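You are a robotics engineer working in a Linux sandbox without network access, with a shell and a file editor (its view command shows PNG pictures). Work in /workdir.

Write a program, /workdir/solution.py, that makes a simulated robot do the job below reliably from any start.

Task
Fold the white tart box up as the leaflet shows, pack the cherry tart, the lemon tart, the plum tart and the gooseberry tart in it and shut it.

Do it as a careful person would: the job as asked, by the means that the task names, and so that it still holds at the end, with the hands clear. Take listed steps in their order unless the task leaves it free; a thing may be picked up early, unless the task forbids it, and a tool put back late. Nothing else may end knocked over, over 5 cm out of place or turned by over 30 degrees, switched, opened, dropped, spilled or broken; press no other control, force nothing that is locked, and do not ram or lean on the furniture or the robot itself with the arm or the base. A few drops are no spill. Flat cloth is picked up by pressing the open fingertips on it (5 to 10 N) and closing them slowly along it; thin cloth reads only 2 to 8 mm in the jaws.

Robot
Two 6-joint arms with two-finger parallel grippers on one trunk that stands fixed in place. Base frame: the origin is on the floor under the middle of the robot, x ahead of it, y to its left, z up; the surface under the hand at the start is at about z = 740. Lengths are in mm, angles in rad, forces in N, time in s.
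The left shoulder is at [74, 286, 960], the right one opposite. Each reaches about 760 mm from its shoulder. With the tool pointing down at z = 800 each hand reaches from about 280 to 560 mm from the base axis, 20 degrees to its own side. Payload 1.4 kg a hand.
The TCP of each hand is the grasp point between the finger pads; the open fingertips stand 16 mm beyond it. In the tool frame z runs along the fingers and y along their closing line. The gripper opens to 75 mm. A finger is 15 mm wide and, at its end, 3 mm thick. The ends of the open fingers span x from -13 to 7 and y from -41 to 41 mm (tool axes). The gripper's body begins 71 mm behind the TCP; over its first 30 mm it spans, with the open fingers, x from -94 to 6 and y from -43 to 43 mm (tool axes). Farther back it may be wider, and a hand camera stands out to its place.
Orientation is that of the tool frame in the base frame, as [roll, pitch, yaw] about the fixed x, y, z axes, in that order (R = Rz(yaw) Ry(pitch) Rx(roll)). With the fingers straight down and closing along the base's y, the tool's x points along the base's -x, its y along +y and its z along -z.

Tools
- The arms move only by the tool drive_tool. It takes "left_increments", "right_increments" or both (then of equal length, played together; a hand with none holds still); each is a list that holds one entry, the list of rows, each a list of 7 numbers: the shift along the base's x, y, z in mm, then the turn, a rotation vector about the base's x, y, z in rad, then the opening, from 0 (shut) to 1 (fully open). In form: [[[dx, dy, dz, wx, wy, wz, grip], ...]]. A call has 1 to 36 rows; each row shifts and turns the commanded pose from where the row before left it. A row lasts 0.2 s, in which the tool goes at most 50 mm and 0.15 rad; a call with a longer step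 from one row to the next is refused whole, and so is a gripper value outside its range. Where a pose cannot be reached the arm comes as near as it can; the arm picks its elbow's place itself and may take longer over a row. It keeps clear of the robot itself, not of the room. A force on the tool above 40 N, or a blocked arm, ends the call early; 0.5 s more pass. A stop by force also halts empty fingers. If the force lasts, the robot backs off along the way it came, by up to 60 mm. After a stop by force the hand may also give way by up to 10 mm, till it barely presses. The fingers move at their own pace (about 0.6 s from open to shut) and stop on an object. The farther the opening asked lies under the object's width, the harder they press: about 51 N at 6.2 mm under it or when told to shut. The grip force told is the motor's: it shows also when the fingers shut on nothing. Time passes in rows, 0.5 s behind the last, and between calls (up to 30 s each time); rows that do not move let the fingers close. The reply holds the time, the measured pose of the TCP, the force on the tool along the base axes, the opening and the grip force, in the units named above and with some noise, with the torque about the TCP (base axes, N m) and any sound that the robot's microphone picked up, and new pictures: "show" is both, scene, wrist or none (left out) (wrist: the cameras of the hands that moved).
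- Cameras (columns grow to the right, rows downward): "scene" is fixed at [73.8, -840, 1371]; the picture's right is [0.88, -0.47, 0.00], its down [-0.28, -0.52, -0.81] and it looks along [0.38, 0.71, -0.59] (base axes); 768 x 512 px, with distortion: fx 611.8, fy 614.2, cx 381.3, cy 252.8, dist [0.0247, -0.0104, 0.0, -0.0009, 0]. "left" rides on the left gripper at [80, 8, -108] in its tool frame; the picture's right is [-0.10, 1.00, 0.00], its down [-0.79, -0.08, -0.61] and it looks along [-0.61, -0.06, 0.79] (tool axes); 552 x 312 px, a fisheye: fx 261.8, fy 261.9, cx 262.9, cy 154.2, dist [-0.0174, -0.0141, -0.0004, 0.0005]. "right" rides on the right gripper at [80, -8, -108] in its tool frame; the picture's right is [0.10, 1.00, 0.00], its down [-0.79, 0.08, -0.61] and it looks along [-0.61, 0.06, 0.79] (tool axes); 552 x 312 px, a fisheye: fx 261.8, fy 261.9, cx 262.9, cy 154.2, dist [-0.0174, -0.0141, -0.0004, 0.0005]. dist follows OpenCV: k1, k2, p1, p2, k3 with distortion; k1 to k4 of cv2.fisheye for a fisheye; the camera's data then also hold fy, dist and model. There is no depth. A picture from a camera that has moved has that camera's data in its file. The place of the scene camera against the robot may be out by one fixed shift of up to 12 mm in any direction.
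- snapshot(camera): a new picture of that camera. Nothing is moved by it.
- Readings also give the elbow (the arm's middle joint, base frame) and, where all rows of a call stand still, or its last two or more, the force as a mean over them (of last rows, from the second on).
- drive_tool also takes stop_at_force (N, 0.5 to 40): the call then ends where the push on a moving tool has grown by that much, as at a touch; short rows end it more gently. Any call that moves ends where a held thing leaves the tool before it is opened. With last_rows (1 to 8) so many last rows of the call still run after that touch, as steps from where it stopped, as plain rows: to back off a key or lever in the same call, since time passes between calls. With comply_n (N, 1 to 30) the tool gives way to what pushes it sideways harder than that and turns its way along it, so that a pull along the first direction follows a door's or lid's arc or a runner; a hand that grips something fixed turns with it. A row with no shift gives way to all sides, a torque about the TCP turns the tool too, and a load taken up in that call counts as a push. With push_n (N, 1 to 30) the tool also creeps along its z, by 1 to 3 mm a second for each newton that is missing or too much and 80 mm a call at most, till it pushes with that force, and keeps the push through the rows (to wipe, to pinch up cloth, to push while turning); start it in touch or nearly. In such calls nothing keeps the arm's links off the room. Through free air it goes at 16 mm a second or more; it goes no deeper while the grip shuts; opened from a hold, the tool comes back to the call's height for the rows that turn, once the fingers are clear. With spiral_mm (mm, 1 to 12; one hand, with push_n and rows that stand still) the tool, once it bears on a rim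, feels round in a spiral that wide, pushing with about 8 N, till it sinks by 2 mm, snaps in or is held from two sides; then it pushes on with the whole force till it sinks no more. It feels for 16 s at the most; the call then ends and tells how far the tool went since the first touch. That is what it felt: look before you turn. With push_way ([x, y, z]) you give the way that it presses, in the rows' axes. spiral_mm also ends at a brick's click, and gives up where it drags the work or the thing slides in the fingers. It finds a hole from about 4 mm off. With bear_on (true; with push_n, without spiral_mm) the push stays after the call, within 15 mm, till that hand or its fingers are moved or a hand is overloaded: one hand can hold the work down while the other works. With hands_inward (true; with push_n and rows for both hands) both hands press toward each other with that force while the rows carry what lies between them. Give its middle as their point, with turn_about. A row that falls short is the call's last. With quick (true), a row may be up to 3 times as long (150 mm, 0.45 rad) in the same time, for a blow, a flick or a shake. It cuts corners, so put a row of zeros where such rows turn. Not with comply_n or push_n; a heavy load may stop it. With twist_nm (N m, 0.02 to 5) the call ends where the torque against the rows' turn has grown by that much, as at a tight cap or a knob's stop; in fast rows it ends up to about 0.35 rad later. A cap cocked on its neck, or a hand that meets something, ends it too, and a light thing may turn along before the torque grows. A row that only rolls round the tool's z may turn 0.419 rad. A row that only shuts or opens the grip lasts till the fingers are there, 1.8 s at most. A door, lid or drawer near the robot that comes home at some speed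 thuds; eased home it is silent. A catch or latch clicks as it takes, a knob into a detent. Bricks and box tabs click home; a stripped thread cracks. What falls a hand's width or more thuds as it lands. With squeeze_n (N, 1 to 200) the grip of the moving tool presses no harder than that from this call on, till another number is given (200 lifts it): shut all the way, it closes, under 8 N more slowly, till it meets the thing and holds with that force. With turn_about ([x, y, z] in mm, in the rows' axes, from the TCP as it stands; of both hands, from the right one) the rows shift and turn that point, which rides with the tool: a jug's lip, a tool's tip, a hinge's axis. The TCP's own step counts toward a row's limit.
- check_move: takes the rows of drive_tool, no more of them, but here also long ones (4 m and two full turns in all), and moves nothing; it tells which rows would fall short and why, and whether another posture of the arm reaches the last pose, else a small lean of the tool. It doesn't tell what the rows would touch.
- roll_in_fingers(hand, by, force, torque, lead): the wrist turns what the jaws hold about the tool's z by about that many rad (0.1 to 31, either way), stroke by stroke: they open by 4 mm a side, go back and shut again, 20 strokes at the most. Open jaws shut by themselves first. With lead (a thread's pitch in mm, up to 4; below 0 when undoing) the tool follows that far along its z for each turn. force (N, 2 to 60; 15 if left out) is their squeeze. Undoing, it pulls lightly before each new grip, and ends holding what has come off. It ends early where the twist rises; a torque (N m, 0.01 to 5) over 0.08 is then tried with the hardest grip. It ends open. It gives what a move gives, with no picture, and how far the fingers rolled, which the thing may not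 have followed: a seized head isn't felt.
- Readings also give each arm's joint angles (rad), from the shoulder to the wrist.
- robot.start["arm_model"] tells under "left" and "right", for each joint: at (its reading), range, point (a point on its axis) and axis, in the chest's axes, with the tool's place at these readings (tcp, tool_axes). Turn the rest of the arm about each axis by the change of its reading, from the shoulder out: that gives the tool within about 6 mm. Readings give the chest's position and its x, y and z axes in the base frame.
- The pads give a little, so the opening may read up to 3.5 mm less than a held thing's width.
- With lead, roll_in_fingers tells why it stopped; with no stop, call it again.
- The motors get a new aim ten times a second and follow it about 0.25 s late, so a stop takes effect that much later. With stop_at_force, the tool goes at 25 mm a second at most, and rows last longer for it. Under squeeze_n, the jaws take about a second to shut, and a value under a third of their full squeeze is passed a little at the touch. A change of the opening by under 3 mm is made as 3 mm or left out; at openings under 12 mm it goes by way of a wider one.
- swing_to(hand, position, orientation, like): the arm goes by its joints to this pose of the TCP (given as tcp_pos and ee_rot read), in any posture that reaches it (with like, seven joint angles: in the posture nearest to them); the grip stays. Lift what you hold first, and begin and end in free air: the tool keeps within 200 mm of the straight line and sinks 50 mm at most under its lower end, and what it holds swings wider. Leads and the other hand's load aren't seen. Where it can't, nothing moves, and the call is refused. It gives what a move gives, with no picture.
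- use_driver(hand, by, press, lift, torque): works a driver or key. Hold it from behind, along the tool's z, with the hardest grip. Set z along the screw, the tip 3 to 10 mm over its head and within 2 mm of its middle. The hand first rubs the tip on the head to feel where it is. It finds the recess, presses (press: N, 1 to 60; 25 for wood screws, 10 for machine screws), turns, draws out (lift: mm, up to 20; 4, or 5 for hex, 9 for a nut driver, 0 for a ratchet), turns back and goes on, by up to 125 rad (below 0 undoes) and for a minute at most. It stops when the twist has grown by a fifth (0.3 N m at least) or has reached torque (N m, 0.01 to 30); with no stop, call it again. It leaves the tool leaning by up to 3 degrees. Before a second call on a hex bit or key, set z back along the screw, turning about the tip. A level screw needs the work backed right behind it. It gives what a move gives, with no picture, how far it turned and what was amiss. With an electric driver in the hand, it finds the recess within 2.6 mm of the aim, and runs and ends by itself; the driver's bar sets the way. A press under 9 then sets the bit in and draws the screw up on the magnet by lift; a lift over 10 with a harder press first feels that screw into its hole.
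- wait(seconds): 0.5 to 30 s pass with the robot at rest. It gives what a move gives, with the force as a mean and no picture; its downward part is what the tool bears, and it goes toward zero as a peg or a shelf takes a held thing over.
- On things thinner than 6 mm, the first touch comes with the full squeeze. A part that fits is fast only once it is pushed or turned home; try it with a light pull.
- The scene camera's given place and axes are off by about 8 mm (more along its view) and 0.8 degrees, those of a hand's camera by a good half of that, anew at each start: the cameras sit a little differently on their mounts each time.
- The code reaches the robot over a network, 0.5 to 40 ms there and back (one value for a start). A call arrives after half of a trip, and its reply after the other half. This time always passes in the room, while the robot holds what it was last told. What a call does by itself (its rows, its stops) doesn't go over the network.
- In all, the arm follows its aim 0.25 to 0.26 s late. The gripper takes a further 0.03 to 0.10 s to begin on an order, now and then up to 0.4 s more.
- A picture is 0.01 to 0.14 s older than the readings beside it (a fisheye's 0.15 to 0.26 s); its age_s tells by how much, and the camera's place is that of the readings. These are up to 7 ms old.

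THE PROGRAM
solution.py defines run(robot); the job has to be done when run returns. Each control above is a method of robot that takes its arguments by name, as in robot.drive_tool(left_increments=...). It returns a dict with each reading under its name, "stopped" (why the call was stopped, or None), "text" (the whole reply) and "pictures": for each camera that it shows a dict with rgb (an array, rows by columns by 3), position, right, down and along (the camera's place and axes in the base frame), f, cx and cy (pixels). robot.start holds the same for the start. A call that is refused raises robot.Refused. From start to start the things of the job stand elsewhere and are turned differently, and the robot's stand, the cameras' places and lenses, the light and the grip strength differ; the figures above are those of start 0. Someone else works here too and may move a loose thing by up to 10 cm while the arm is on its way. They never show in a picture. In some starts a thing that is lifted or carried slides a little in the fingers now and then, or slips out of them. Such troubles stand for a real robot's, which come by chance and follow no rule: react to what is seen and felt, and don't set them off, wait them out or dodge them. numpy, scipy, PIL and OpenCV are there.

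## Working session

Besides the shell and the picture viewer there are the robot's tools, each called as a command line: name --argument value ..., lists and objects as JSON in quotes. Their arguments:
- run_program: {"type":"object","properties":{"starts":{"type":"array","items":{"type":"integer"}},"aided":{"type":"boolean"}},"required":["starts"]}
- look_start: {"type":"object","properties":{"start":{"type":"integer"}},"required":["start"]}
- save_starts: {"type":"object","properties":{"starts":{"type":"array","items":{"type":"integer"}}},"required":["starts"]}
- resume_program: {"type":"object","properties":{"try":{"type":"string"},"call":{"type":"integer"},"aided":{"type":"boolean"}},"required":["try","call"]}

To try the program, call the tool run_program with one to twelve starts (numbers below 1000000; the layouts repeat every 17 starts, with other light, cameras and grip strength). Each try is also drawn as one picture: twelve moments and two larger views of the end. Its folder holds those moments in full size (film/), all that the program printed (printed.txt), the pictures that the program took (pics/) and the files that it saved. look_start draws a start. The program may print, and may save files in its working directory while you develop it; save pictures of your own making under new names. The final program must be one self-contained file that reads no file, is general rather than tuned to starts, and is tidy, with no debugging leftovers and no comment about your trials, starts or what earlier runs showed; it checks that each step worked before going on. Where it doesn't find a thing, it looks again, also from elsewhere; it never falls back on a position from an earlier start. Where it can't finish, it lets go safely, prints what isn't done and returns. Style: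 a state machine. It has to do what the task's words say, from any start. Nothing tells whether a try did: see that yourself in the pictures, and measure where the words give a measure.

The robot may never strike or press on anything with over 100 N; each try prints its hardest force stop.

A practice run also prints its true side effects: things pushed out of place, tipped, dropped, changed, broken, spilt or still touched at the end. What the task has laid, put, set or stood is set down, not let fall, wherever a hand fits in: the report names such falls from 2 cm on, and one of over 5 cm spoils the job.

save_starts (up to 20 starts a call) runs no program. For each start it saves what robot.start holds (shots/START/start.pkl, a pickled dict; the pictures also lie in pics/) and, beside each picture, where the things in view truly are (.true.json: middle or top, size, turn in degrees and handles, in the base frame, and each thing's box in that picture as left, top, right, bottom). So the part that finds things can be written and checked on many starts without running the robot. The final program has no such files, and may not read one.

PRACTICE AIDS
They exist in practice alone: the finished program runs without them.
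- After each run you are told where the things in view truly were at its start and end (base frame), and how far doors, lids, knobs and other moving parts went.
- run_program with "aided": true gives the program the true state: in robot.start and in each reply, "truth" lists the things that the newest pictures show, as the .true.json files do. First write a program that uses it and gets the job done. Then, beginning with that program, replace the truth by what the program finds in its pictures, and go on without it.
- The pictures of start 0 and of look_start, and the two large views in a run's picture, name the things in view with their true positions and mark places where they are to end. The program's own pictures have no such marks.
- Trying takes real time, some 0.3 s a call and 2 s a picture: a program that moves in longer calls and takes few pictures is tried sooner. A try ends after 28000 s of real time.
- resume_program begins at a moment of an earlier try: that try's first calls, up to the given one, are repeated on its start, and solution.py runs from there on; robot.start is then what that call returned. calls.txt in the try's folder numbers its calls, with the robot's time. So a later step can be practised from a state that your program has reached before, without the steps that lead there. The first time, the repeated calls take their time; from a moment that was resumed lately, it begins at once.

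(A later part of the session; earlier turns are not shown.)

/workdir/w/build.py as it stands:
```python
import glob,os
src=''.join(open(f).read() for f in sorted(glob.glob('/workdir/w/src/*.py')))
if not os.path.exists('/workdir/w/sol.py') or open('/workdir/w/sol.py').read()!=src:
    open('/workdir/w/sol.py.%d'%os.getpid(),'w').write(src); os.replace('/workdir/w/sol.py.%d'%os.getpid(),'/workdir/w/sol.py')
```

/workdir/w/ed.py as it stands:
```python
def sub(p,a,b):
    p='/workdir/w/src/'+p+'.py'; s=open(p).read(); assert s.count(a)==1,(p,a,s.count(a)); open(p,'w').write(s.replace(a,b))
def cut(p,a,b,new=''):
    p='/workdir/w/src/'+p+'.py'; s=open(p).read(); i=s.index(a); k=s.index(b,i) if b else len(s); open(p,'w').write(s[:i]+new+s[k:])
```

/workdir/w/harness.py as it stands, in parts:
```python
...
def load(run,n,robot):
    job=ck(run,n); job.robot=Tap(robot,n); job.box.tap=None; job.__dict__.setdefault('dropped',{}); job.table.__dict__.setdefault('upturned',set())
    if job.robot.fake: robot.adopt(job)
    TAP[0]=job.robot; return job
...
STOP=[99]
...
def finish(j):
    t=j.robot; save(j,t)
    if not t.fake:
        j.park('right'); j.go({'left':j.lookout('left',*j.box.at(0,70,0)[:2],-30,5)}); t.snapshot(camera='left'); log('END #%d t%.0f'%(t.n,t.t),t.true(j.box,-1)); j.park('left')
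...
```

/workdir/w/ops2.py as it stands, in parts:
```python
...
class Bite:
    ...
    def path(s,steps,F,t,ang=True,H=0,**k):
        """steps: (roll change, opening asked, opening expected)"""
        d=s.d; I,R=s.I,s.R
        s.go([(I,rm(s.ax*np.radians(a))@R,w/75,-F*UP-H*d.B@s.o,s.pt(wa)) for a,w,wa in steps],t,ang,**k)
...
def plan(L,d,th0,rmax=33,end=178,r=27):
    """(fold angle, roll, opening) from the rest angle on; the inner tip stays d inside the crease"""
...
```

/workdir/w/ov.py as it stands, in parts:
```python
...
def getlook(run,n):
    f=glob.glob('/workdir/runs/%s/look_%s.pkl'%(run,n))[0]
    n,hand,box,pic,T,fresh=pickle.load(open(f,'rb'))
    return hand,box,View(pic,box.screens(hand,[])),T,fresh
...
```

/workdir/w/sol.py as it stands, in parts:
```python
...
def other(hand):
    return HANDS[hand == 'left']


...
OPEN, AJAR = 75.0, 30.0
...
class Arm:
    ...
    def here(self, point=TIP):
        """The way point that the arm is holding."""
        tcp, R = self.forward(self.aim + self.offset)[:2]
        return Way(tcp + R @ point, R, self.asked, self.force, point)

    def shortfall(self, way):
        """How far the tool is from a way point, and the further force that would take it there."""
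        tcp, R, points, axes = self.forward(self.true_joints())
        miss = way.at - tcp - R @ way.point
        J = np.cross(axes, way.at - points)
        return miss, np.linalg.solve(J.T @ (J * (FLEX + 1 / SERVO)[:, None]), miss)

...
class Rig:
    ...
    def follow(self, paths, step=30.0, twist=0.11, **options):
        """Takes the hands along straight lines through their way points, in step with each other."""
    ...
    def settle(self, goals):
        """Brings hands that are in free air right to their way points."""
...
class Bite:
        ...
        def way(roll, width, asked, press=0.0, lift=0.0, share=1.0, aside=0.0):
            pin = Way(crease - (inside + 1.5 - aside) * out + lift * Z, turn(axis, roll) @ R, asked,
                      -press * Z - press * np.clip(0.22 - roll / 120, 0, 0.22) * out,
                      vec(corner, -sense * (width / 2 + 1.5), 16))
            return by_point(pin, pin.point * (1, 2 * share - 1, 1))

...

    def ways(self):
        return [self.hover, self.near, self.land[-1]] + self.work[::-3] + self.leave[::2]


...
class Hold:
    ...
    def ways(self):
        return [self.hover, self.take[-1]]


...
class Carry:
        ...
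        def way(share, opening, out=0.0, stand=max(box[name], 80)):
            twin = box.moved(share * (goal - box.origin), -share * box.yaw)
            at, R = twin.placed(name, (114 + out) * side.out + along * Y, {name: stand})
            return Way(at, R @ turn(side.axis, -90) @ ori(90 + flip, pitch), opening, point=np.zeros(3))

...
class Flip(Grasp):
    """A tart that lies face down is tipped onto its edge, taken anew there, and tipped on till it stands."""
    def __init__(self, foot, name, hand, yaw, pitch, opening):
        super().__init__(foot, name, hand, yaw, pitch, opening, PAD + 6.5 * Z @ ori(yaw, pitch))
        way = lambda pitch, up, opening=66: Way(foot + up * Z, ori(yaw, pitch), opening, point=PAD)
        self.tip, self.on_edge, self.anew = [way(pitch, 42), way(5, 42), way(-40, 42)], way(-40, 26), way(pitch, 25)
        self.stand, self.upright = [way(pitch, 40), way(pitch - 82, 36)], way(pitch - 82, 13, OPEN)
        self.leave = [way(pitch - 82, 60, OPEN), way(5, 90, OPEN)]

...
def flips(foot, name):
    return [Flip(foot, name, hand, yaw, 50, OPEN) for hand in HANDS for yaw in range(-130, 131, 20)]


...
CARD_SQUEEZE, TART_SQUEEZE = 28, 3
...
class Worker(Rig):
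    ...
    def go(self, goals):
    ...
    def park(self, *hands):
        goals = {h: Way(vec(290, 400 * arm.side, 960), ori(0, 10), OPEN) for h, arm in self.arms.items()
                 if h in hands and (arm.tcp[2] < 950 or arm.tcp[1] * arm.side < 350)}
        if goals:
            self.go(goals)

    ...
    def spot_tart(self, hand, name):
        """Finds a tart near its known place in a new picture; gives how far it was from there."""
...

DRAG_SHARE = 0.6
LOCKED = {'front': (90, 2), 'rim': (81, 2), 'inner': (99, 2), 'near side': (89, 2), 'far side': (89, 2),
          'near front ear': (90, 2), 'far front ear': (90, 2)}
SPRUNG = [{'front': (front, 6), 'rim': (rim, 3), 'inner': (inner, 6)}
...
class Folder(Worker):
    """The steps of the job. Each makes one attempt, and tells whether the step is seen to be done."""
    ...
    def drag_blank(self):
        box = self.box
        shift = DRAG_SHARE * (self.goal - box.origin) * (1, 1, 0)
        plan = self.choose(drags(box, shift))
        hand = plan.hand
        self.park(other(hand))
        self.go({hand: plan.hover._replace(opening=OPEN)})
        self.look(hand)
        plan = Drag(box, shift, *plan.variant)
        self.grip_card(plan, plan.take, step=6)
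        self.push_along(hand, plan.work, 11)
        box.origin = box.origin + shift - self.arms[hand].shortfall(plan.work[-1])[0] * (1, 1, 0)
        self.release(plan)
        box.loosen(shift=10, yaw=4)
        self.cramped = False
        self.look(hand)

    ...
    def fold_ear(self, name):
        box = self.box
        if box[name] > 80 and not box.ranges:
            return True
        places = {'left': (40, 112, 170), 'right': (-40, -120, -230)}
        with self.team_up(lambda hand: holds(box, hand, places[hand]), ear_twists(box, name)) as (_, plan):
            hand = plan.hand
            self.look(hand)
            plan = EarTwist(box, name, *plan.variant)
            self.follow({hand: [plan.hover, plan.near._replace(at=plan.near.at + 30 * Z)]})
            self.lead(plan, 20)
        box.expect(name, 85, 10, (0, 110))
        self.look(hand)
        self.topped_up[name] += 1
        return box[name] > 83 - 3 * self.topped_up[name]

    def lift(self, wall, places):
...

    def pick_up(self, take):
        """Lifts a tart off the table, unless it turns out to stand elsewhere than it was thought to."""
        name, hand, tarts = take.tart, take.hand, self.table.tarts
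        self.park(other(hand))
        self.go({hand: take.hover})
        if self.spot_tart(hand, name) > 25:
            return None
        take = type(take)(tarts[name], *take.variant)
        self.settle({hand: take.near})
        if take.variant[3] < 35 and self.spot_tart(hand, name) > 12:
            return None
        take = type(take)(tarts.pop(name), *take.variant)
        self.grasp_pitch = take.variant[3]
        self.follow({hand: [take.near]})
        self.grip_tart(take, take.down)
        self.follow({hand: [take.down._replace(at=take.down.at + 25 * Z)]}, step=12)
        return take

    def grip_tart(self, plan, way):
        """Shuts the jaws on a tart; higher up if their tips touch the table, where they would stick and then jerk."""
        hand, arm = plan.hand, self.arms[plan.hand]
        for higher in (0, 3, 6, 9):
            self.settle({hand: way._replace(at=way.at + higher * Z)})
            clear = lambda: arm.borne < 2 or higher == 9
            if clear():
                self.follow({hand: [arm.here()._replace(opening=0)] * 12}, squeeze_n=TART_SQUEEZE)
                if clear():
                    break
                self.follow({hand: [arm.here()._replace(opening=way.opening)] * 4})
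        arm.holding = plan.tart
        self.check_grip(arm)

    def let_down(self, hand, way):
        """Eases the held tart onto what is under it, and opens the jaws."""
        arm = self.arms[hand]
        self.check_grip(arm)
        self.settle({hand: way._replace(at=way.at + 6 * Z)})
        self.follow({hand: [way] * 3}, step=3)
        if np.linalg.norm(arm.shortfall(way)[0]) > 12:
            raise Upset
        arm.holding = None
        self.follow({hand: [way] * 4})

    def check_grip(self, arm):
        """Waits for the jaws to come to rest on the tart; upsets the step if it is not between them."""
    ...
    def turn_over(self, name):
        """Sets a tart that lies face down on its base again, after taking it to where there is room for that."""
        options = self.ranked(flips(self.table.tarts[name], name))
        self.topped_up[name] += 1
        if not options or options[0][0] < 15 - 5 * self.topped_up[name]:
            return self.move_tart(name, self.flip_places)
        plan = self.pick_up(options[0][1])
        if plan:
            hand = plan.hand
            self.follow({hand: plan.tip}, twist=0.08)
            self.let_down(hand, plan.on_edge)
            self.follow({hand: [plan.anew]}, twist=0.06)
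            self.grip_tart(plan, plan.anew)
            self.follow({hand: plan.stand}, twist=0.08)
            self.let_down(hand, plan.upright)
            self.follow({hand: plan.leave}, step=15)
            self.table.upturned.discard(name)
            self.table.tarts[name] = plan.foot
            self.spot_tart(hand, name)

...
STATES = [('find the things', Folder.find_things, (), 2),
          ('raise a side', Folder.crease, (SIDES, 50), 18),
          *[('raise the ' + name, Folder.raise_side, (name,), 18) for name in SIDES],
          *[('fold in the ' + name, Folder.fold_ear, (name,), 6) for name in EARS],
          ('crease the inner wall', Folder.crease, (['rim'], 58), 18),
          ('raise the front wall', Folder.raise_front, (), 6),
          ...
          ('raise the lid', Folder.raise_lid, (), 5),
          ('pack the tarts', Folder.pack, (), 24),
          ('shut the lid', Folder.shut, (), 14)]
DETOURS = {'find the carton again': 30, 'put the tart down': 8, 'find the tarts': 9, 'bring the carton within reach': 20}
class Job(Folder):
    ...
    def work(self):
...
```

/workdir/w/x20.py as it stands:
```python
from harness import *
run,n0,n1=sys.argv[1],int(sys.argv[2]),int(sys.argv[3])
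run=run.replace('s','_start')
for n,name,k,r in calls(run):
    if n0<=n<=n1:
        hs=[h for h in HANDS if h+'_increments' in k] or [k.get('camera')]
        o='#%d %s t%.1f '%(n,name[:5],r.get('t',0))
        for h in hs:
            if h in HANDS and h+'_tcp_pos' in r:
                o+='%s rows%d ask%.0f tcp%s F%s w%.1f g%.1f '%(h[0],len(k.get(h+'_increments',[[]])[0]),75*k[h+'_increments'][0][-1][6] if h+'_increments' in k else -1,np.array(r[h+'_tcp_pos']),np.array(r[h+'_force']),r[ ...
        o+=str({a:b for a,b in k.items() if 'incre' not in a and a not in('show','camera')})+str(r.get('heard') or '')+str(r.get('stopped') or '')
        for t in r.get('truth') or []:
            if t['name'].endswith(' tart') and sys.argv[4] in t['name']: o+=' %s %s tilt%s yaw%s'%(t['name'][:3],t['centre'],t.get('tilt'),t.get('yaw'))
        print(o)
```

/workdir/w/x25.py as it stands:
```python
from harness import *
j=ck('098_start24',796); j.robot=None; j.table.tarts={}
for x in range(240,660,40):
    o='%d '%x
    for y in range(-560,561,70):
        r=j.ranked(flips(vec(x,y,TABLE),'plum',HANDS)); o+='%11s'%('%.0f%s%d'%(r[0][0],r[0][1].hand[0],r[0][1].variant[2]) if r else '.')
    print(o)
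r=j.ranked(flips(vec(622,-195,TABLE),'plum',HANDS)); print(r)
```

resume_program --try "098_start24" --call 796 --aided true

```text
start 24: the program ran to its end; ended at 2514 s after 615 calls; force stops 0; side effects: none; picture: runs/099_start24/film.png
truly, at the start (base frame, mm): white tart box middle [479.0, 126.0, 741.0], turned -168.0 degrees; cherry tart middle [382.0, 394.0, 750.0], turned 69.0 degrees; white tart box inside top [479.0, 124.0, 743.0], turned -168.0 degrees; lemon tart middle [607.0, 351.0, 750.0], turned 92.0 degrees; plum tart middle [403.0, -309.0, 750.0], turned 112.0 degrees; gooseberry tart middle [490.0, -374.0, 750.0], turned 157.0 degrees; white tart box right front ear middle [352.0, 215.0, 741.0], turned to -0.0 degrees (shut 90.0, open 0.0); white tart box right side middle [374.0, 104.0, 741.0], turned to -0.0 degrees (shut 90.0, open 0.0); white tart box right lid wing middle [429.0, -112.0, 741.0], turned to 0.0 degrees (shut 90.0, open 0.0); white tart box front wall middle [457.0, 236.0, 741.0], turned to -0.0 degrees (shut 90.0, open 0.0); white tart box wall top middle [451.0, 264.0, 741.0], turned to -0.0 degrees (shut 90.0, open 0.0); white tart box right back ear middle [397.0, -5.0, 741.0], turned to 0.0 degrees (shut 90.0, open 0.0); white tart box inner wall middle [445.0, 292.0, 741.0], turned to -0.0 degrees (shut 90.0, open 0.0); white tart box lid middle [523.0, -89.0, 741.0], turned to 0.0 degrees (shut 90.0, open 0.0); white tart box back wall middle [502.0, 16.0, 741.0], turned to -0.0 degrees (shut 90.0, open 0.0); white tart box left front ear middle [561.0, 257.0, 741.0], turned to -0.0 degrees (shut 90.0, open 0.0)
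truly, at the end (base frame, mm): white tart box middle [392.0, -4.0, 741.0], turned 178.0 degrees; cherry tart middle [356.0, -45.0, 753.0], turned 95.0 degrees; white tart box inside top [392.0, -6.0, 743.0], turned 178.0 degrees; lemon tart middle [425.0, 20.0, 753.0], turned 112.0 degrees; plum tart middle [374.0, -439.0, 750.0], turned -167.0 degrees; gooseberry tart middle [358.0, 18.0, 753.0], turned 137.0 degrees; white tart box lid flap middle [386.0, -208.0, 933.0], turned to 54.3 degrees (shut 90.0, open 0.0); white tart box right lid wing middle [309.0, -155.0, 859.0], turned to 85.1 degrees (shut 90.0, open 0.0); white tart box lid middle [387.0, -172.0, 845.0], turned to 13.7 degrees (shut 90.0, open 0.0); white tart box left lid wing middle [466.0, -159.0, 859.0], turned to 85.0 degrees (shut 90.0, open 0.0); white tart box back wall middle [389.0, -110.0, 759.0], turned to 43.5 degrees (shut 90.0, open 0.0); white tart box right back ear middle [336.0, -86.0, 768.0], turned to 90.2 degrees (shut 90.0, open 0.0); white tart box wall top middle [394.0, 79.0, 793.0], turned to 82.6 degrees (shut 90.0, open 0.0); white tart box front wall middle [394.0, 82.0, 767.0], turned to 89.5 degrees (shut 90.0, open 0.0); white tart box left back ear middle [443.0, -91.0, 768.0], turned to 86.0 degrees (shut 90.0, open 0.0); white tart box inner wall middle [394.0, 75.0, 768.0], turned to 96.5 degrees (shut 90.0, open 0.0)
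truly, parts that move: white tart box right front ear turns from 90 (shut) to 0 (open) degrees: -0 at the start, -2.4 to 151.5 on the way, 89.6 at the end; white tart box right side turns from 90 (shut) to 0 (open) degrees: -0 at the start, -0 to 135.6 on the way, 88.8 at the end; white tart box right lid wing turns from 90 (shut) to 0 (open) degrees: 0 at the start, -8.3 to 143.3 on the way, 85.1 at the end; white tart box front wall turns from 90 (shut) to 0 (open) degrees: -0 at the start, -2.5 to 90.6 on the way, 89.5 at the end; white tart box wall top turns from 90 (shut) to 0 (open) degrees: -0 at the start, -0.2 to 84.5 on the way, 82.6 at the end; white tart box right back ear turns from 90 (shut) to 0 (open) degrees: 0 at the start, -2.4 to 151.7 on the way, 90.2 at the end; white tart box inner wall turns from 90 (shut) to 0 (open) degrees: -0 at the start, -0 to 138.6 on the way, 96.5 at the end; white tart box lid turns from 90 (shut) to 0 (open) degrees: 0 at the start, -8.8 to 30 on the way, 13.7 at the end
Stopped: could not find the tarts. Not done: pack the tarts, shut the lid.
```

```bash
cd /workdir/w; head -50 ../runs/099_start24/log.txt | cut -c1-200
```

```text
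#796 t1724 find the tarts
    #803 l q0.72 (392 -6 y-2) d(+4 -4 -0.8) fr=90/88 ri=83/83 in=96/100 ba=44/45 li=?/11 fl=?/54 NS=89/89 NFE=90/93 NBE=90/91 NW=?/85 FS=89/89 FFE=90/90 FBE=86/86 FW=?/86
    #803 count_packed  c(388 398)d(+6 +4) L(429 14)d(+4 -6)in(32 27 z12) G(363 14)d(+5 -4)in(-35 23 z12)
    #841 find_tarts  c(390 395)d(+8 +1) p~(626 -198)d(+2 -12) tilt180 L(429 14)d(+4 -6)in(32 27 z12) G(363 14)d(+5 -4)in(-35 23 z12)
#841 t1780 pack the tarts
    room 15 (cherry,left,16,5,75) (cherry,left,42,5,64)
    #845 spot_tart  p~(626 -198)d(+2 -12) tilt180 c(389 394)d(+7 +0) L(429 14)d(+4 -6)in(32 27 z12) G(363 14)d(+5 -4)in(-35 23 z12)
    #850 spot_tart  p~(626 -198)d(+2 -12) tilt180 c(390 394)d(+8 +0) L(429 14)d(+4 -6)in(32 27 z12) G(363 14)d(+5 -4)in(-35 23 z12)
    carry (-26 403 49) (-0 150 49) (-0 150 118)
    #857 l q0.81 (392 -6 y-2) d(+4 -4 -0.7)
    grip [-3.  0.  0.] w43.3
    #871 l q0.72 (392 -6 y-2) d(+4 -4 -0.7)
    #871 count_packed  p~(626 -198)d(+2 -12) tilt180 C(359 -49)d(+3 -4)in(-35 -40 z12) L(429 16)d(+4 -4)in(32 27 z12) G(363 14)d(+5 -4)in(-35 23 z12)
#871 t1820 pack the tarts
    room 40 (plum,right,35,30,75) (plum,right,-26,30,75)
    #878 spot_tart  p~(632 -190)d(+8 -4) tilt180 C(359 -49)d(+3 -4)in(-35 -40 z12) L(429 16)d(+4 -4)in(32 27 z12) G(363 14)d(+5 -4)in(-35 23 z12)
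    #883 spot_tart  p~(635 -188)d(+11 -2) tilt180 C(359 -49)d(+3 -4)in(-35 -40 z12) L(429 16)d(+4 -4)in(32 27 z12) G(363 14)d(+5 -4)in(-35 23 z12)
    UPSET in check_grip < grip_tart < pick_up < move_tart
#902 t1867 find the tarts
    #909 l q0.70 (392 -6 y-2) d(+4 -4 -0.7)
    #909 count_packed  C(359 -49)d(+3 -4)in(-35 -40 z12) L(429 14)d(+4 -6)in(32 27 z12) G(363 14)d(+5 -4)in(-35 23 z12)
    #947 find_tarts  p~(616 -211)d(+2 -12) tilt180 C(359 -49)d(+3 -4)in(-35 -40 z12) L(429 14)d(+4 -6)in(32 27 z12) G(363 14)d(+5 -4)in(-35 23 z12)
#947 t1921 pack the tarts
    room 40 (plum,right,34,30,75) (plum,right,-26,30,75)
    #951 spot_tart  p~(620 -204)d(+6 -5) tilt180 C(359 -49)d(+3 -4)in(-35 -40 z12) L(429 14)d(+4 -6)in(32 27 z12) G(363 14)d(+5 -4)in(-35 23 z12)
    #956 spot_tart  p~(632 -198)d(+18 +1) tilt180 C(359 -49)d(+3 -4)in(-35 -40 z12) L(429 14)d(+4 -6)in(32 27 z12) G(363 14)d(+5 -4)in(-35 23 z12)
#956 t1932 pack the tarts
    room 40 (plum,right,35,30,75) (plum,right,-26,30,75)
    #960 spot_tart  p~(621 -206)d(+7 -7) tilt180 C(359 -49)d(+3 -4)in(-35 -40 z12) L(429 14)d(+4 -6)in(32 27 z12) G(363 14)d(+5 -4)in(-35 23 z12)
    #965 spot_tart  p~(621 -203)d(+7 -4) tilt180 C(359 -49)d(+3 -4)in(-35 -40 z12) L(429 14)d(+4 -6)in(32 27 z12) G(363 14)d(+5 -4)in(-35 23 z12)
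    carry (234 -182 49) (-1 -447 49)
    grip [-3.  0.  0.] w46.2
    #991 spot_tart  p~(373 -460)d(-2 -14) tilt180 C(359 -49)d(+3 -4)in(-35 -40 z12) L(429 14)d(+4 -6)in(32 27 z12) G(363 14)d(+5 -4)in(-35 23 z12)
#991 t1967 pack the tarts
    #995 spot_tart  C(359 -49)d(+3 -4)in(-35 -40 z12) L(429 14)d(+4 -6)in(32 27 z12) G(363 14)d(+5 -4)in(-35 23 z12)
    UPSET in spot_tart < _ < <lambda> < pick_up
#997 t1977 find the tarts
    #1004 l q0.68 (392 -6 y-2) d(+4 -4 -0.7)
    #1004 count_packed  C(359 -49)d(+3 -4)in(-35 -40 z12) L(429 16)d(+4 -4)in(32 27 z12) G(363 14)d(+5 -4)in(-35 23 z12)
    #1042 find_tarts  p~(370 -460)d(-4 -14) tilt180 C(359 -49)d(+3 -4)in(-35 -40 z12) L(429 16)d(+4 -4)in(32 27 z12) G(363 14)d(+5 -4)in(-35 23 z12)
#1042 t2032 pack the tarts
    #1046 spot_tart  p~(370 -467)d(-6 -21) tilt180 C(359 -49)d(+3 -4)in(-35 -40 z12) L(429 16)d(+4 -4)in(32 27 z12) G(363 14)d(+5 -4)in(-35 23 z12)
    UPSET in check_grip < grip_tart < pick_up < turn_over
#1068 t2066 find the tarts
    #1075 l q0.69 (392 -6 y-2) d(+4 -4 -0.7)
    #1075 count_packed  C(359 -49)d(+3 -4)in(-35 -40 z12) L(429 14)d(+4 -6)in(32 27 z12) G(363 14)d(+5 -4)in(-35 23 z12)
    #1113 find_tarts  p~(373 -452)d(-3 -10) tilt180 C(359 -49)d(+3 -4)in(-35 -40 z12) L(429 14)d(+4 -6)in(32 27 z12) G(363 14)d(+5 -4)in(-35 23 z12)
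#1113 t2120 pack the tarts
    #1117 spot_tart  p~(369 -463)d(-7 -21) tilt180 C(359 -49)d(+3 -4)in(-35 -40 z12) L(429 14)d(+4 -6)in(32 27 z12) G(363 14)d(+5 -4)in(-35 23 z12)
    #1135 >> stopped in row 2 (right hand): the held thing left the tool; the commanded pose is now the measured one 
```

```bash
cd /workdir/w; python x20.py 099s24 884 902 plum | cut -c1-200;  python x20.py 099s24 965 976 plum | cut -c1-200; python x20.py 099s24 1046 1066 plum | cut -c1-200; python x20.py 099s24 1117 1137 plum | cut -c1-200; sed -n 50,75p ../runs/099_start24/log.txt | cut -c1-100
```

```text
#884 drive t1840.1 r rows1 ask75 tcp[ 632.8 -183.2  793.8] F[-2.  -0.8  0.4] w74.8 g0.0 {} plu [624.0, -186.0, 750.0] tilt180 yaw-97.0
#885 drive t1841.0 r rows2 ask75 tcp[ 633.8 -182.9  757.7] F[-1.8 -0.7  1.5] w74.8 g0.1 {} plu [624.0, -186.0, 750.0] tilt180 yaw-97.0
#886 drive t1841.8 r rows1 ask75 tcp[ 634.1 -183.1  757.7] F[-2.7 -0.8  1.6] w74.8 g0.2 {} plu [624.0, -186.0, 750.0] tilt180 yaw-97.0
#887 drive t1842.5 r rows1 ask75 tcp[ 634.9 -184.7  757.7] F[-4.7 -0.5  3. ] w74.8 g0.0 {} plu [624.0, -186.0, 750.0] tilt180 yaw-97.0
#888 drive t1843.2 r rows1 ask75 tcp[ 635.1 -182.4  758. ] F[ 0.2 -1.   2.3] w74.8 g0.1 {} plu [624.0, -186.0, 750.0] tilt180 yaw-97.0
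#889 drive t1844.0 r rows1 ask75 tcp[ 635.2 -182.5  758.4] F[-0.8 -0.5  2.1] w74.8 g0.0 {} plu [624.0, -186.0, 750.0] tilt180 yaw-97.0
#890 drive t1844.9 r rows1 ask75 tcp[ 636.  -184.8  759.3] F[ 2.2 -0.1  0. ] w74.8 g0.1 {} plu [624.0, -186.0, 750.0] tilt180 yaw-97.0
#891 drive t1845.6 r rows1 ask75 tcp[ 635.1 -182.   758.8] F[ 3.4 -1.1  0. ] w74.8 g0.0 {} plu [624.0, -186.0, 750.0] tilt180 yaw-97.0
#892 drive t1846.3 r rows1 ask75 tcp[ 634.5 -183.6  758.7] F[-1.2 -0.7 -0.4] w74.8 g0.0 {} plu [624.0, -186.0, 750.0] tilt180 yaw-97.0
#893 drive t1847.1 r rows1 ask75 tcp[ 633.6 -182.9  761.4] F[-0.1 -0.3 -1.6] w74.8 g0.1 {} plu [624.0, -186.0, 750.0] tilt180 yaw-97.0
#894 drive t1854.6 r rows12 ask0 tcp[ 636.4 -181.   766.8] F[ 1.  -0.5 -0.1] w0.0 g10.6 {'squeeze_n': 3} plu [614.0, -199.0, 750.0] tilt180 yaw-102.0
#895 drive t1856.1 r rows5 ask0 tcp[ 636.4 -181.   766.8] F[ 1.   0.4 -1.3] w0.0 g10.8 {} plu [614.0, -199.0, 750.0] tilt180 yaw-102.0
#896 drive t1857.7 r rows5 ask0 tcp[ 636.4 -180.9  766.9] F[ 0.9 -0.3 -0.6] w0.0 g10.8 {} plu [614.0, -199.0, 750.0] tilt180 yaw-102.0
#897 drive t1859.2 r rows5 ask0 tcp[ 636.4 -180.9  767. ] F[ 0.8  0.  -0.5] w0.0 g10.8 {} plu [614.0, -199.0, 750.0] tilt180 yaw-102.0
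#898 drive t1860.7 r rows5 ask0 tcp[ 636.4 -180.9  767. ] F[ 1.9  0.3 -0.1] w0.0 g10.5 {} plu [614.0, -199.0, 750.0] tilt180 yaw-102.0
#899 drive t1862.3 r rows5 ask0 tcp[ 636.4 -180.8  767.1] F[ 0.4 -0.2  0.3] w0.0 g10.9 {} plu [614.0, -199.0, 750.0] tilt180 yaw-102.0
#900 drive t1864.0 r rows4 ask75 tcp[ 636.4 -180.8  767.2] F[ 1.5  0.1 -0.5] w74.6 g0.0 {} plu [614.0, -199.0, 750.0] tilt180 yaw-102.0
#901 drive t1865.3 l rows4 ask75 tcp[279.2 397.8 976.9] F[-0.1 -0.1 -0.5] w75.0 g0.1 r rows4 ask75 tcp[ 636.4 -180.7  767.2] F[ 1.1  0.  -1.4] w74.6 g0.0 {} plu [614.0, -199.0, 750.0] tilt180 yaw-102.
#902 drive t1866.7 l rows4 ask75 tcp[279.1 397.7 976.9] F[-0.5  0.2  0.2] w75.0 g0.2 r rows4 ask75 tcp[ 636.  -181.2  864.8] F[-3.3  0.   0. ] w74.6 g0.0 {} plu [614.0, -199.0, 750.0] tilt180 yaw-102.
#965 snaps t0.0 {} plu [614.0, -199.0, 750.0] tilt180 yaw-102.0
#966 drive t1938.9 r rows1 ask75 tcp[ 619.8 -197.   790.8] F[-1.   0.2 -0.2] w74.6 g0.0 {} plu [614.0, -199.0, 750.0] tilt180 yaw-102.0
#967 drive t1939.8 r rows2 ask75 tcp[ 621.8 -196.4  759. ] F[ 1.5 -1.4  0.5] w74.6 g0.2 {} plu [614.0, -199.0, 750.0] tilt180 yaw-102.0
#968 drive t1940.5 r rows1 ask75 tcp[ 621.4 -197.1  757.3] F[-3.5  0.6  1.5] w74.8 g0.4 {} plu [614.0, -199.0, 750.0] tilt180 yaw-102.0
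#969 drive t1941.3 r rows1 ask75 tcp[ 621.8 -198.3  757.4] F[-2.4  0.1  1. ] w74.6 g0.0 {} plu [614.0, -199.0, 750.0] tilt180 yaw-102.0
#970 drive t1942.0 r rows1 ask75 tcp[ 622.  -196.5  757.3] F[-1.3  0.4  3.1] w74.6 g0.0 {} plu [614.0, -199.0, 750.0] tilt180 yaw-102.0
#971 drive t1942.8 r rows1 ask75 tcp[ 620.6 -196.1  759. ] F[ 0.6  0.  -1.2] w74.6 g0.1 {} plu [614.0, -199.0, 750.0] tilt180 yaw-102.0
#972 drive t1943.6 r rows1 ask75 tcp[ 622.4 -196.6  758.3] F[1.5 0.2 1.2] w74.8 g0.1 {} plu [614.0, -199.0, 750.0] tilt180 yaw-102.0
#973 drive t1944.3 r rows1 ask75 tcp[ 622.4 -196.9  758.7] F[ 2.1 -0.7  0.3] w74.6 g0.2 {} plu [614.0, -199.0, 750.0] tilt180 yaw-102.0
#974 drive t1945.0 r rows1 ask75 tcp[ 619.6 -196.9  759. ] F[-1.  -0.2 -0.2] w74.6 g0.2 {} plu [614.0, -199.0, 750.0] tilt180 yaw-102.0
#975 drive t1949.6 r rows12 ask0 tcp[ 620.6 -196.5  758.6] F[1.3 0.1 0.5] w46.2 g2.1 {'squeeze_n': 3} plu [615.0, -201.0, 750.0] tilt179 yaw-103.0
#976 drive t1950.5 r rows2 ask0 tcp[ 615.  -197.3  769.4] F[-0.1 -0.1 -1.2] w46.2 g1.8 {} plu [609.0, -202.0, 761.0] tilt178 yaw-103.0
#1046 snaps t0.0 {} plu [375.0, -446.0, 750.0] tilt180 yaw-164.0
#1047 drive t2040.2 r rows3 ask75 tcp[ 371.9 -451.8  789.2] F[0.3 0.7 1.4] w75.0 g0.1 {} plu [375.0, -446.0, 750.0] tilt180 yaw-164.0
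#1048 drive t2040.9 r rows1 ask75 tcp[ 370.  -452.6  788.1] F[0.7 0.7 0.4] w75.0 g0.1 {} plu [375.0, -446.0, 750.0] tilt180 yaw-164.0
#1049 drive t2041.6 r rows1 ask75 tcp[ 367.8 -451.8  786.4] F[ 0.5  0.4 -0.3] w75.0 g0.0 {} plu [375.0, -446.0, 750.0] tilt180 yaw-164.0
#1050 drive t2042.6 r rows2 ask75 tcp[ 368.9 -452.2  754.3] F[-2.   3.6  8.6] w74.8 g0.0 {} plu [375.0, -446.0, 750.0] tilt180 yaw-164.0
#1051 drive t2043.3 r rows1 ask75 tcp[ 368.7 -452.4  754.3] F[-2.2  4.3  6.9] w74.8 g0.1 {} plu [375.0, -446.0, 750.0] tilt180 yaw-164.0
#1052 drive t2044.1 r rows1 ask75 tcp[ 369.  -452.6  754.2] F[-2.8  5.3  9.9] w74.6 g0.0 {} plu [375.0, -446.0, 750.0] tilt180 yaw-164.0
#1053 drive t2045.0 r rows1 ask75 tcp[ 369.  -452.5  753.9] F[-5.6  5.6 12.1] w74.6 g0.1 {} plu [375.0, -446.0, 750.0] tilt180 yaw-164.0
#1054 drive t2045.7 r rows1 ask75 tcp[ 369.2 -452.5  754.8] F[-2.9  4.3  6.3] w74.8 g0.0 {} plu [375.0, -446.0, 750.0] tilt180 yaw-164.0
#1055 drive t2046.4 r rows1 ask75 tcp[ 369.3 -452.4  754.8] F[-3.3  1.9  4.2] w74.8 g0.1 {} plu [375.0, -446.0, 750.0] tilt180 yaw-164.0
#1056 drive t2047.2 r rows1 ask75 tcp[ 369.2 -452.6  755.3] F[-1.1  2.8  3.6] w74.8 g0.1 {} plu [375.0, -446.0, 750.0] tilt180 yaw-164.0
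#1057 drive t2047.9 r rows1 ask75 tcp[ 370.  -453.8  755.2] F[ 0.3  0.  -0.3] w75.0 g0.1 {} plu [375.0, -446.0, 750.0] tilt180 yaw-164.0
#1058 drive t2048.6 r rows1 ask75 tcp[ 370.6 -452.3  755.1] F[ 0.4  0.3 -0.9] w75.0 g0.0 {} plu [375.0, -446.0, 750.0] tilt180 yaw-164.0
#1059 drive t2049.3 r rows1 ask75 tcp[ 370.8 -451.5  756. ] F[-0.1  0.2 -1.2] w75.0 g0.1 {} plu [375.0, -446.0, 750.0] tilt180 yaw-164.0
#1060 drive t2054.6 r rows12 ask0 tcp[ 373.3 -454.4  760.6] F[ 0.8 -1.1  0.3] w35.2 g1.9 {'squeeze_n': 3} plu [376.0, -442.0, 750.0] tilt180 yaw-167.0
#1061 drive t2056.1 r rows5 ask0 tcp[ 373.3 -454.3  760.6] F[ 0.9 -0.5  0.4] w35.2 g2.1 {} plu [376.0, -442.0, 750.0] tilt180 yaw-167.0
#1062 drive t2057.7 r rows5 ask0 tcp[ 373.3 -454.3  760.6] F[ 0.  -0.6 -0.2] w35.2 g2.1 {} plu [376.0, -442.0, 750.0] tilt180 yaw-167.0
#1063 drive t2059.2 r rows5 ask0 tcp[ 373.3 -454.3  760.6] F[0.2 0.1 1. ] w35.2 g1.6 {} plu [376.0, -442.0, 750.0] tilt180 yaw-167.0
#1064 drive t2060.7 r rows5 ask0 tcp[ 373.3 -454.3  760.6] F[ 0.5 -0.5 -0.4] w35.2 g2.1 {} plu [376.0, -442.0, 750.0] tilt180 yaw-167.0
#1065 drive t2062.2 r rows5 ask0 tcp[ 373.3 -454.3  760.7] F[ 0.  -0.2  0.4] w35.2 g1.9 {} plu [376.0, -442.0, 750.0] tilt180 yaw-167.0
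#1066 drive t2063.8 r rows4 ask75 tcp[ 373.1 -454.2  760.3] F[ 0.6  0.9 -0.4] w75.0 g0.2 {} plu [376.0, -442.0, 750.0] tilt180 yaw-167.0
#1117 snaps t0.0 {} plu [376.0, -442.0, 750.0] tilt180 yaw-167.0
#1118 drive t2128.2 r rows3 ask75 tcp[ 371.1 -447.1  786.1] F[ 1.1  0.6 -0.2] w75.0 g0.0 {} plu [376.0, -442.0, 750.0] tilt180 yaw-167.0
#1119 drive t2128.9 r rows1 ask75 tcp[ 368.9 -447.8  785.1] F[ 1.  -0.5 -1. ] w75.0 g0.0 {} plu [376.0, -442.0, 750.0] tilt180 yaw-167.0
#1120 drive t2129.6 r rows1 ask75 tcp[ 368.6 -447.9  787.8] F[-1.3  1.3 -0.1] w75.0 g0.3 {} plu [376.0, -442.0, 750.0] tilt180 yaw-167.0
#1121 drive t2130.4 r rows1 ask75 tcp[ 370.3 -449.6  788.5] F[-0.6  0.7  0.5] w75.0 g0.0 {} plu [376.0, -442.0, 750.0] tilt180 yaw-167.0
#1122 drive t2131.1 r rows1 ask75 tcp[ 370.3 -449.6  788.6] F[-0.7 -0.4  0.3] w75.0 g0.0 {} plu [376.0, -442.0, 750.0] tilt180 yaw-167.0
#1123 drive t2132.0 r rows2 ask75 tcp[ 368.7 -450.2  754.5] F[-2.2  3.3  5.6] w74.8 g0.1 {} plu [376.0, -442.0, 750.0] tilt180 yaw-167.0
#1124 drive t2132.8 r rows1 ask75 tcp[ 369.5 -448.4  754.3] F[-3.3  1.2  4. ] w74.8 g0.2 {} plu [376.0, -442.0, 750.0] tilt180 yaw-167.0
#1125 drive t2133.5 r rows1 ask75 tcp[ 369.1 -449.4  754.2] F[-4.7  4.3  8.3] w74.8 g0.1 {} plu [376.0, -442.0, 750.0] tilt180 yaw-167.0
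#1126 drive t2134.2 r rows1 ask75 tcp[ 369.  -449.4  753.8] F[-4.4  4.1 10.7] w74.8 g0.0 {} plu [376.0, -442.0, 750.0] tilt180 yaw-167.0
#1127 drive t2134.9 r rows1 ask75 tcp[ 369.1 -449.4  754.7] F[-1.2  1.6  4.9] w74.8 g0.0 {} plu [376.0, -442.0, 750.0] tilt180 yaw-167.0
#1128 drive t2135.7 r rows1 ask75 tcp[ 369.3 -449.3  754.6] F[-1.6  2.1  3.8] w74.8 g0.1 {} plu [376.0, -442.0, 750.0] tilt180 yaw-167.0
#1129 drive t2136.4 r rows1 ask75 tcp[ 369.3 -449.4  754.7] F[-0.9  0.9  2.4] w74.8 g0.1 {} plu [376.0, -442.0, 750.0] tilt180 yaw-167.0
#1130 drive t2137.1 r rows1 ask75 tcp[ 369.5 -449.3  755. ] F[-1.1 -0.4  1.7] w74.8 g0.1 {} plu [376.0, -442.0, 750.0] tilt180 yaw-167.0
#1131 drive t2137.9 r rows1 ask75 tcp[ 370.1 -447.6  755.1] F[0.  0.1 0.8] w75.0 g0.1 {} plu [376.0, -442.0, 750.0] tilt180 yaw-167.0
#1132 drive t2138.6 r rows1 ask75 tcp[ 370.3 -447.   757.3] F[ 0.7  0.8 -1. ] w75.0 g0.1 {} plu [376.0, -442.0, 750.0] tilt180 yaw-167.0
#1133 drive t2139.3 r rows1 ask75 tcp[ 370.7 -446.8  757. ] F[-0.6  0.2  0. ] w75.0 g0.1 {} plu [376.0, -442.0, 750.0] tilt180 yaw-167.0
#1134 drive t2144.1 r rows12 ask0 tcp[ 371.3 -448.4  756.9] F[-1.1 -0.3  0.7] w39.2 g3.0 {'squeeze_n': 3} plu [375.0, -440.0, 750.0] tilt180 yaw-167.0
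#1135 drive t2145.2 r rows2 ask0 tcp[ 372.8 -447.9  777.3] F[-0.1  0.3 -0.2] w28.6 g0.1 {}stopped in row 2 (right hand): the held thing left the tool; the commanded pose is now the measured one plu [3
#1136 drive t2149.9 r rows21 ask0 tcp[ 372.1 -461.6  788.6] F[-1.5  0.2 -0.6] w0.0 g19.8 {} plu [374.0, -439.0, 750.0] tilt180 yaw-167.0
#1137 drive t2151.4 r rows5 ask0 tcp[ 372.  -461.9  788.6] F[-1.1  1.4 -0.4] w0.0 g19.9 {} plu [374.0, -439.0, 750.0] tilt180 yaw-167.0
    #1135 >> stopped in row 2 (right hand): the held thing left the tool; the commanded pose is now 
    UPSET in check_grip < let_down < turn_over < pack
#1144 t2162 find the tarts
    #1151 l q0.70 (392 -6 y-2) d(+4 -4 -0.7)
    #1151 count_packed  C(359 -48)d(+3 -3)in(-35 -40 z12) L(429 15)d(+4 -5)in(32 27 z12) G(363 15)d(
    #1189 find_tarts  p~(370 -452)d(-4 -13) tilt180 C(359 -48)d(+3 -3)in(-35 -40 z12) L(429 15)d(+4 
#1189 t2215 pack the tarts
    #1193 spot_tart  C(359 -48)d(+3 -3)in(-35 -40 z12) L(429 15)d(+4 -5)in(32 27 z12) G(363 15)d(+5 
    UPSET in spot_tart < _ < <lambda> < pick_up
#1195 t2226 find the tarts
    #1202 l q0.68 (392 -6 y-2) d(+4 -4 -0.7)
    #1202 count_packed  C(359 -48)d(+3 -3)in(-35 -40 z12) L(429 15)d(+4 -5)in(32 27 z12) G(363 15)d(
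    #1240 find_tarts  p~(367 -452)d(-7 -13) tilt180 C(359 -48)d(+3 -3)in(-35 -40 z12) L(429 15)d(+4 
#1240 t2281 pack the tarts
    #1244 spot_tart  C(359 -48)d(+3 -3)in(-35 -40 z12) L(429 15)d(+4 -5)in(32 27 z12) G(363 15)d(+5 
    UPSET in spot_tart < _ < <lambda> < pick_up
#1246 t2292 find the tarts
    #1253 l q0.71 (392 -6 y-2) d(+4 -4 -0.8)
    #1253 count_packed  C(359 -48)d(+3 -3)in(-35 -40 z12) L(429 15)d(+4 -5)in(32 27 z12) G(363 15)d(
    #1291 find_tarts  p~(365 -452)d(-9 -13) tilt180 C(359 -48)d(+3 -3)in(-35 -40 z12) L(429 15)d(+4 
#1291 t2347 pack the tarts
    #1295 spot_tart  C(359 -48)d(+3 -3)in(-35 -40 z12) L(429 15)d(+4 -5)in(32 27 z12) G(363 15)d(+5 
    UPSET in spot_tart < _ < <lambda> < pick_up
#1297 t2358 find the tarts
    #1304 l q0.69 (392 -6 y-2) d(+4 -4 -0.8) in=96/102
    #1304 count_packed  C(359 -48)d(+3 -3)in(-35 -40 z12) L(429 15)d(+4 -5)in(32 27 z12) G(363 15)d(
```

```bash
cd /workdir/w; cat > x26.py <<'E'
from harness import *
run=sys.argv[1].replace('s','_start'); ims=[]
for n in sys.argv[2:]:
    _,hand,box,pic,T,fresh=pickle.load(open('/workdir/runs/%s/look_%s.pkl'%(run,n),'rb')); im=pic['rgb'].copy(); cv2.putText(im,n,(5,20),0,0.6,(255,0,0),2); ims.append(im)
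ims+=[ims[0]*0]*(-len(ims)%2)
cv2.imwrite('m.png',np.vstack([np.hstack(ims[i:i+2]) for i in range(0,len(ims),2)])[...,::-1])
E
python x26.py 099s24 883 956 991 995 1046 1117
```

```text
(no output)
```

View /workdir/w/m.png

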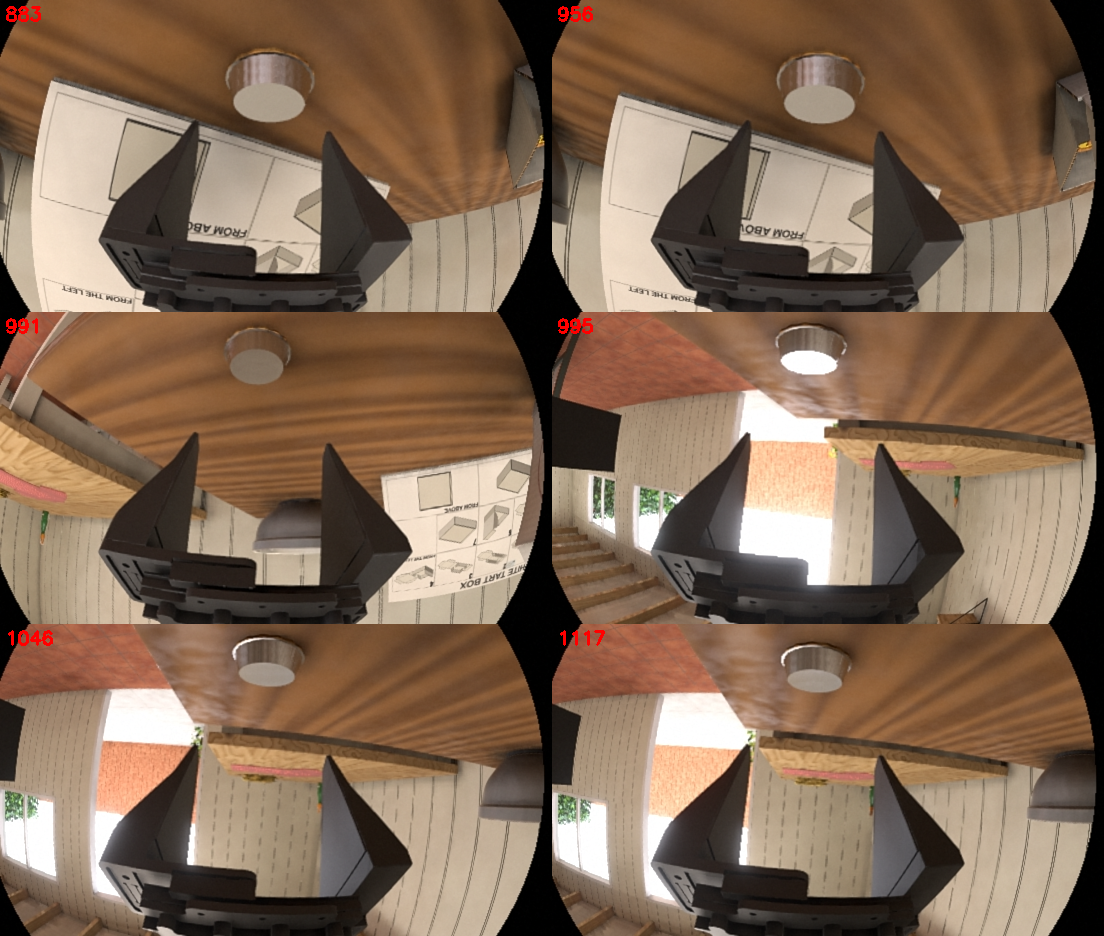

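```bash
cd /workdir/w; python - <<'E'
from ed import *
cut('f_steps',"    def pick_up(self, take):","    def let_down(",'''    def pick_up(self, take):
        """Lifts a tart, unless it turns out to stand elsewhere or higher than it was thought to.

        Fingertips that touch the table would stick and then shut with a jerk, so such a grasp is given up.
        """
        name, hand, arm, tarts = take.tart, take.hand, self.arms[take.hand], self.table.tarts
        self.park(other(hand))
        self.go({hand: take.hover})
        if self.spot_tart(hand, name) > 25:
            return None
        take = type(take)(tarts[name], *take.variant)
        self.settle({hand: take.near})
        if take.variant[3] < 35 and self.spot_tart(hand, name) > 12:
            return None
        take = type(take)(tarts[name], *take.variant)
        self.follow({hand: [take.near]})
        self.settle({hand: take.down})
        if arm.borne < TOUCH:
            self.close_on_tart(arm)
        if arm.borne >= TOUCH:
            tarts[name] = take.foot + np.clip(2.5 - arm.shortfall(take.down)[0][2], 2.5, 7) * Z
            self.follow({hand: [arm.here()._replace(opening=take.down.opening)] * 4 + [take.near]})
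            return None
        arm.holding, self.grasp_pitch = name, take.variant[3]
        del tarts[name]
        self.check_grip(arm)
        self.follow({hand: [take.down._replace(at=take.down.at + 25 * Z)]}, step=12)
        return take

    def close_on_tart(self, arm):
        self.follow({arm.name: [arm.here()._replace(opening=0)] * 12}, squeeze_n=TART_SQUEEZE)

''')
sub('f_steps',"DRAG_SHARE = 0.6\n","DRAG_SHARE = 0.6\nTOUCH = 2.3\n")
sub('f_steps',"""            hand = plan.hand
            self.follow({hand: plan.tip}, twist=0.08)""","""            hand, arm = plan.hand, self.arms[plan.hand]
            self.follow({hand: plan.tip}, twist=0.08)""")
sub('f_steps',"""            self.grip_tart(plan, plan.anew)
""","""            self.settle({hand: plan.anew})
            self.close_on_tart(arm)
            arm.holding = name
            self.check_grip(arm)
""")
cut('d_plan',"        self.tip, self.on_edge, self.anew =","    def ways(self):\n        return super().ways() + self.tip",'''        self.tip, self.on_edge, self.anew = [way(pitch, 42), way(5, 42), way(54, 42)], way(54, 26), way(pitch - 3, 24)
        self.stand, self.upright = [way(pitch - 3, 40), way(40, 36)], way(40, 16, OPEN)
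        self.leave = [way(40, 60, OPEN), way(5, 90, OPEN)]

''')
sub('d_plan',"Flip(foot, name, hand, yaw, 50, OPEN)","Flip(foot, name, hand, yaw, -35, OPEN)")
sub('f_steps',"""        self.topped_up[name] += 1
        if not options or options[0][0] < 15 - 5 * self.topped_up[name]:
""","""        if not options or options[0][0] < 10 - 5 * self.topped_up[name]:
            self.topped_up[name] += 1
""")
sub('f_steps',"('pack the tarts', Folder.pack, (), 24)","('pack the tarts', Folder.pack, (), 36)")
E
sed -i "s/,'plum',HANDS)/,'plum')/" x25.py; python x25.py
cat > /workdir/solution.py <<'E'
import sys; sys.path.insert(0,'/workdir/w')
from harness import *
def run(robot):
    j=load('099_start24',871,robot); STOP[0]=len(STATES)-1; DETOURS['find the tarts']=3; j.work(); finish(j)
E
```

```text
240           .          .          .          .          .          .          .          .          .          .          .          .          .          .          .          .          .
280     10r-110     19r-90     23r-90          .          .          .          .          .          .     0l-110     7l-110     12l-70     18l-70      18l70      23l90     18l110      0l110
320     17r-130    23r-110     23r-90      8r-50          .          .          .          .     2l-130          .       5l50      23l50     23l-70     23l-50     23l-50     23l110     17l130
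360     23r-130    23r-110     23r-90          .          .          .          .          .          .       1l50       5l50      23l50     23l-70     23l-70      23l90     23l-50     15l130
400     19r-130      23r50     23r-90       2r50          .          .          .          .          .          .       1l50       5l50      23l70     23l-70      17l90     23l-50     18l-50
440      2r-130    23r-110    14r-110          .          .          .          .          .          .          .       0l70          .      11l70      23l90     12l-70     19l110          .
480           .     1r-110    14r-110          .          .          .          .          .          .          .          .          .     17l-90      20l90     21l-70          .          .
520           .          .          .          .     19r-90          .          .          .          .          .          .          .      10l90          .          .          .          .
560           .          .          .          .          .          .          .          .          .          .          .          .          .          .          .          .          .
600           .          .          .          .          .          .          .          .          .          .          .          .          .          .          .          .          .
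640           .          .          .          .          .          .          .          .          .          .          .          .          .          .          .          .          .
[]
```

resume_program --try "099_start24" --call 871 --aided true

```text
start 24: the program ran to its end; ended at 2036 s after 168 calls; force stops 0; side effects: none; picture: runs/100_start24/film.png
truly, at the start (base frame, mm): white tart box middle [479.0, 126.0, 741.0], turned -168.0 degrees; cherry tart middle [382.0, 394.0, 750.0], turned 69.0 degrees; white tart box inside top [479.0, 124.0, 743.0], turned -168.0 degrees; lemon tart middle [607.0, 351.0, 750.0], turned 92.0 degrees; plum tart middle [403.0, -309.0, 750.0], turned 112.0 degrees; gooseberry tart middle [490.0, -374.0, 750.0], turned 157.0 degrees; white tart box right front ear middle [352.0, 215.0, 741.0], turned to -0.0 degrees (shut 90.0, open 0.0); white tart box right side middle [374.0, 104.0, 741.0], turned to -0.0 degrees (shut 90.0, open 0.0); white tart box right lid wing middle [429.0, -112.0, 741.0], turned to 0.0 degrees (shut 90.0, open 0.0); white tart box front wall middle [457.0, 236.0, 741.0], turned to -0.0 degrees (shut 90.0, open 0.0); white tart box wall top middle [451.0, 264.0, 741.0], turned to -0.0 degrees (shut 90.0, open 0.0); white tart box right back ear middle [397.0, -5.0, 741.0], turned to 0.0 degrees (shut 90.0, open 0.0); white tart box inner wall middle [445.0, 292.0, 741.0], turned to -0.0 degrees (shut 90.0, open 0.0); white tart box lid middle [523.0, -89.0, 741.0], turned to 0.0 degrees (shut 90.0, open 0.0); white tart box back wall middle [502.0, 16.0, 741.0], turned to -0.0 degrees (shut 90.0, open 0.0); white tart box left front ear middle [561.0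, 257.0, 741.0], turned to -0.0 degrees (shut 90.0, open 0.0)
truly, at the end (base frame, mm): white tart box middle [392.0, -4.0, 741.0], turned 178.0 degrees; cherry tart middle [355.0, -45.0, 753.0], turned 98.0 degrees; white tart box inside top [392.0, -6.0, 743.0], turned 178.0 degrees; lemon tart middle [425.0, 20.0, 753.0], turned 112.0 degrees; plum tart middle [380.0, -450.0, 750.0], turned -159.0 degrees; gooseberry tart middle [358.0, 18.0, 753.0], turned 137.0 degrees; white tart box lid flap middle [386.0, -208.0, 933.0], turned to 54.3 degrees (shut 90.0, open 0.0); white tart box right lid wing middle [309.0, -155.0, 859.0], turned to 85.1 degrees (shut 90.0, open 0.0); white tart box lid middle [387.0, -172.0, 845.0], turned to 13.7 degrees (shut 90.0, open 0.0); white tart box left lid wing middle [466.0, -159.0, 859.0], turned to 85.0 degrees (shut 90.0, open 0.0); white tart box back wall middle [389.0, -110.0, 759.0], turned to 43.5 degrees (shut 90.0, open 0.0); white tart box right back ear middle [336.0, -86.0, 768.0], turned to 90.2 degrees (shut 90.0, open 0.0); white tart box wall top middle [394.0, 79.0, 793.0], turned to 82.6 degrees (shut 90.0, open 0.0); white tart box front wall middle [394.0, 82.0, 767.0], turned to 89.5 degrees (shut 90.0, open 0.0); white tart box left back ear middle [443.0, -91.0, 768.0], turned to 86.0 degrees (shut 90.0, open 0.0); white tart box inner wall middle [394.0, 75.0, 768.0], turned to 96.5 degrees (shut 90.0, open 0.0)
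truly, parts that move: white tart box right front ear turns from 90 (shut) to 0 (open) degrees: -0 at the start, -0 to 89.6 on the way, 89.6 at the end; white tart box right side turns from 90 (shut) to 0 (open) degrees: -0 at the start, -0 to 88.8 on the way, 88.8 at the end; white tart box right lid wing turns from 90 (shut) to 0 (open) degrees: 0 at the start, 0 to 85.1 on the way, 85.1 at the end; white tart box front wall turns from 90 (shut) to 0 (open) degrees: -0 at the start, -0 to 89.5 on the way, 89.5 at the end; white tart box wall top turns from 90 (shut) to 0 (open) degrees: -0 at the start, -0 to 82.6 on the way, 82.6 at the end; white tart box right back ear turns from 90 (shut) to 0 (open) degrees: 0 at the start, 0 to 90.2 on the way, 90.2 at the end; white tart box inner wall turns from 90 (shut) to 0 (open) degrees: -0 at the start, -0 to 96.5 on the way, 96.5 at the end; white tart box lid turns from 90 (shut) to 0 (open) degrees: 0 at the start, 0 to 13.7 on the way, 13.7 at the end
Stopped: could not find the tarts. Not done: pack the tarts, shut the lid.
```

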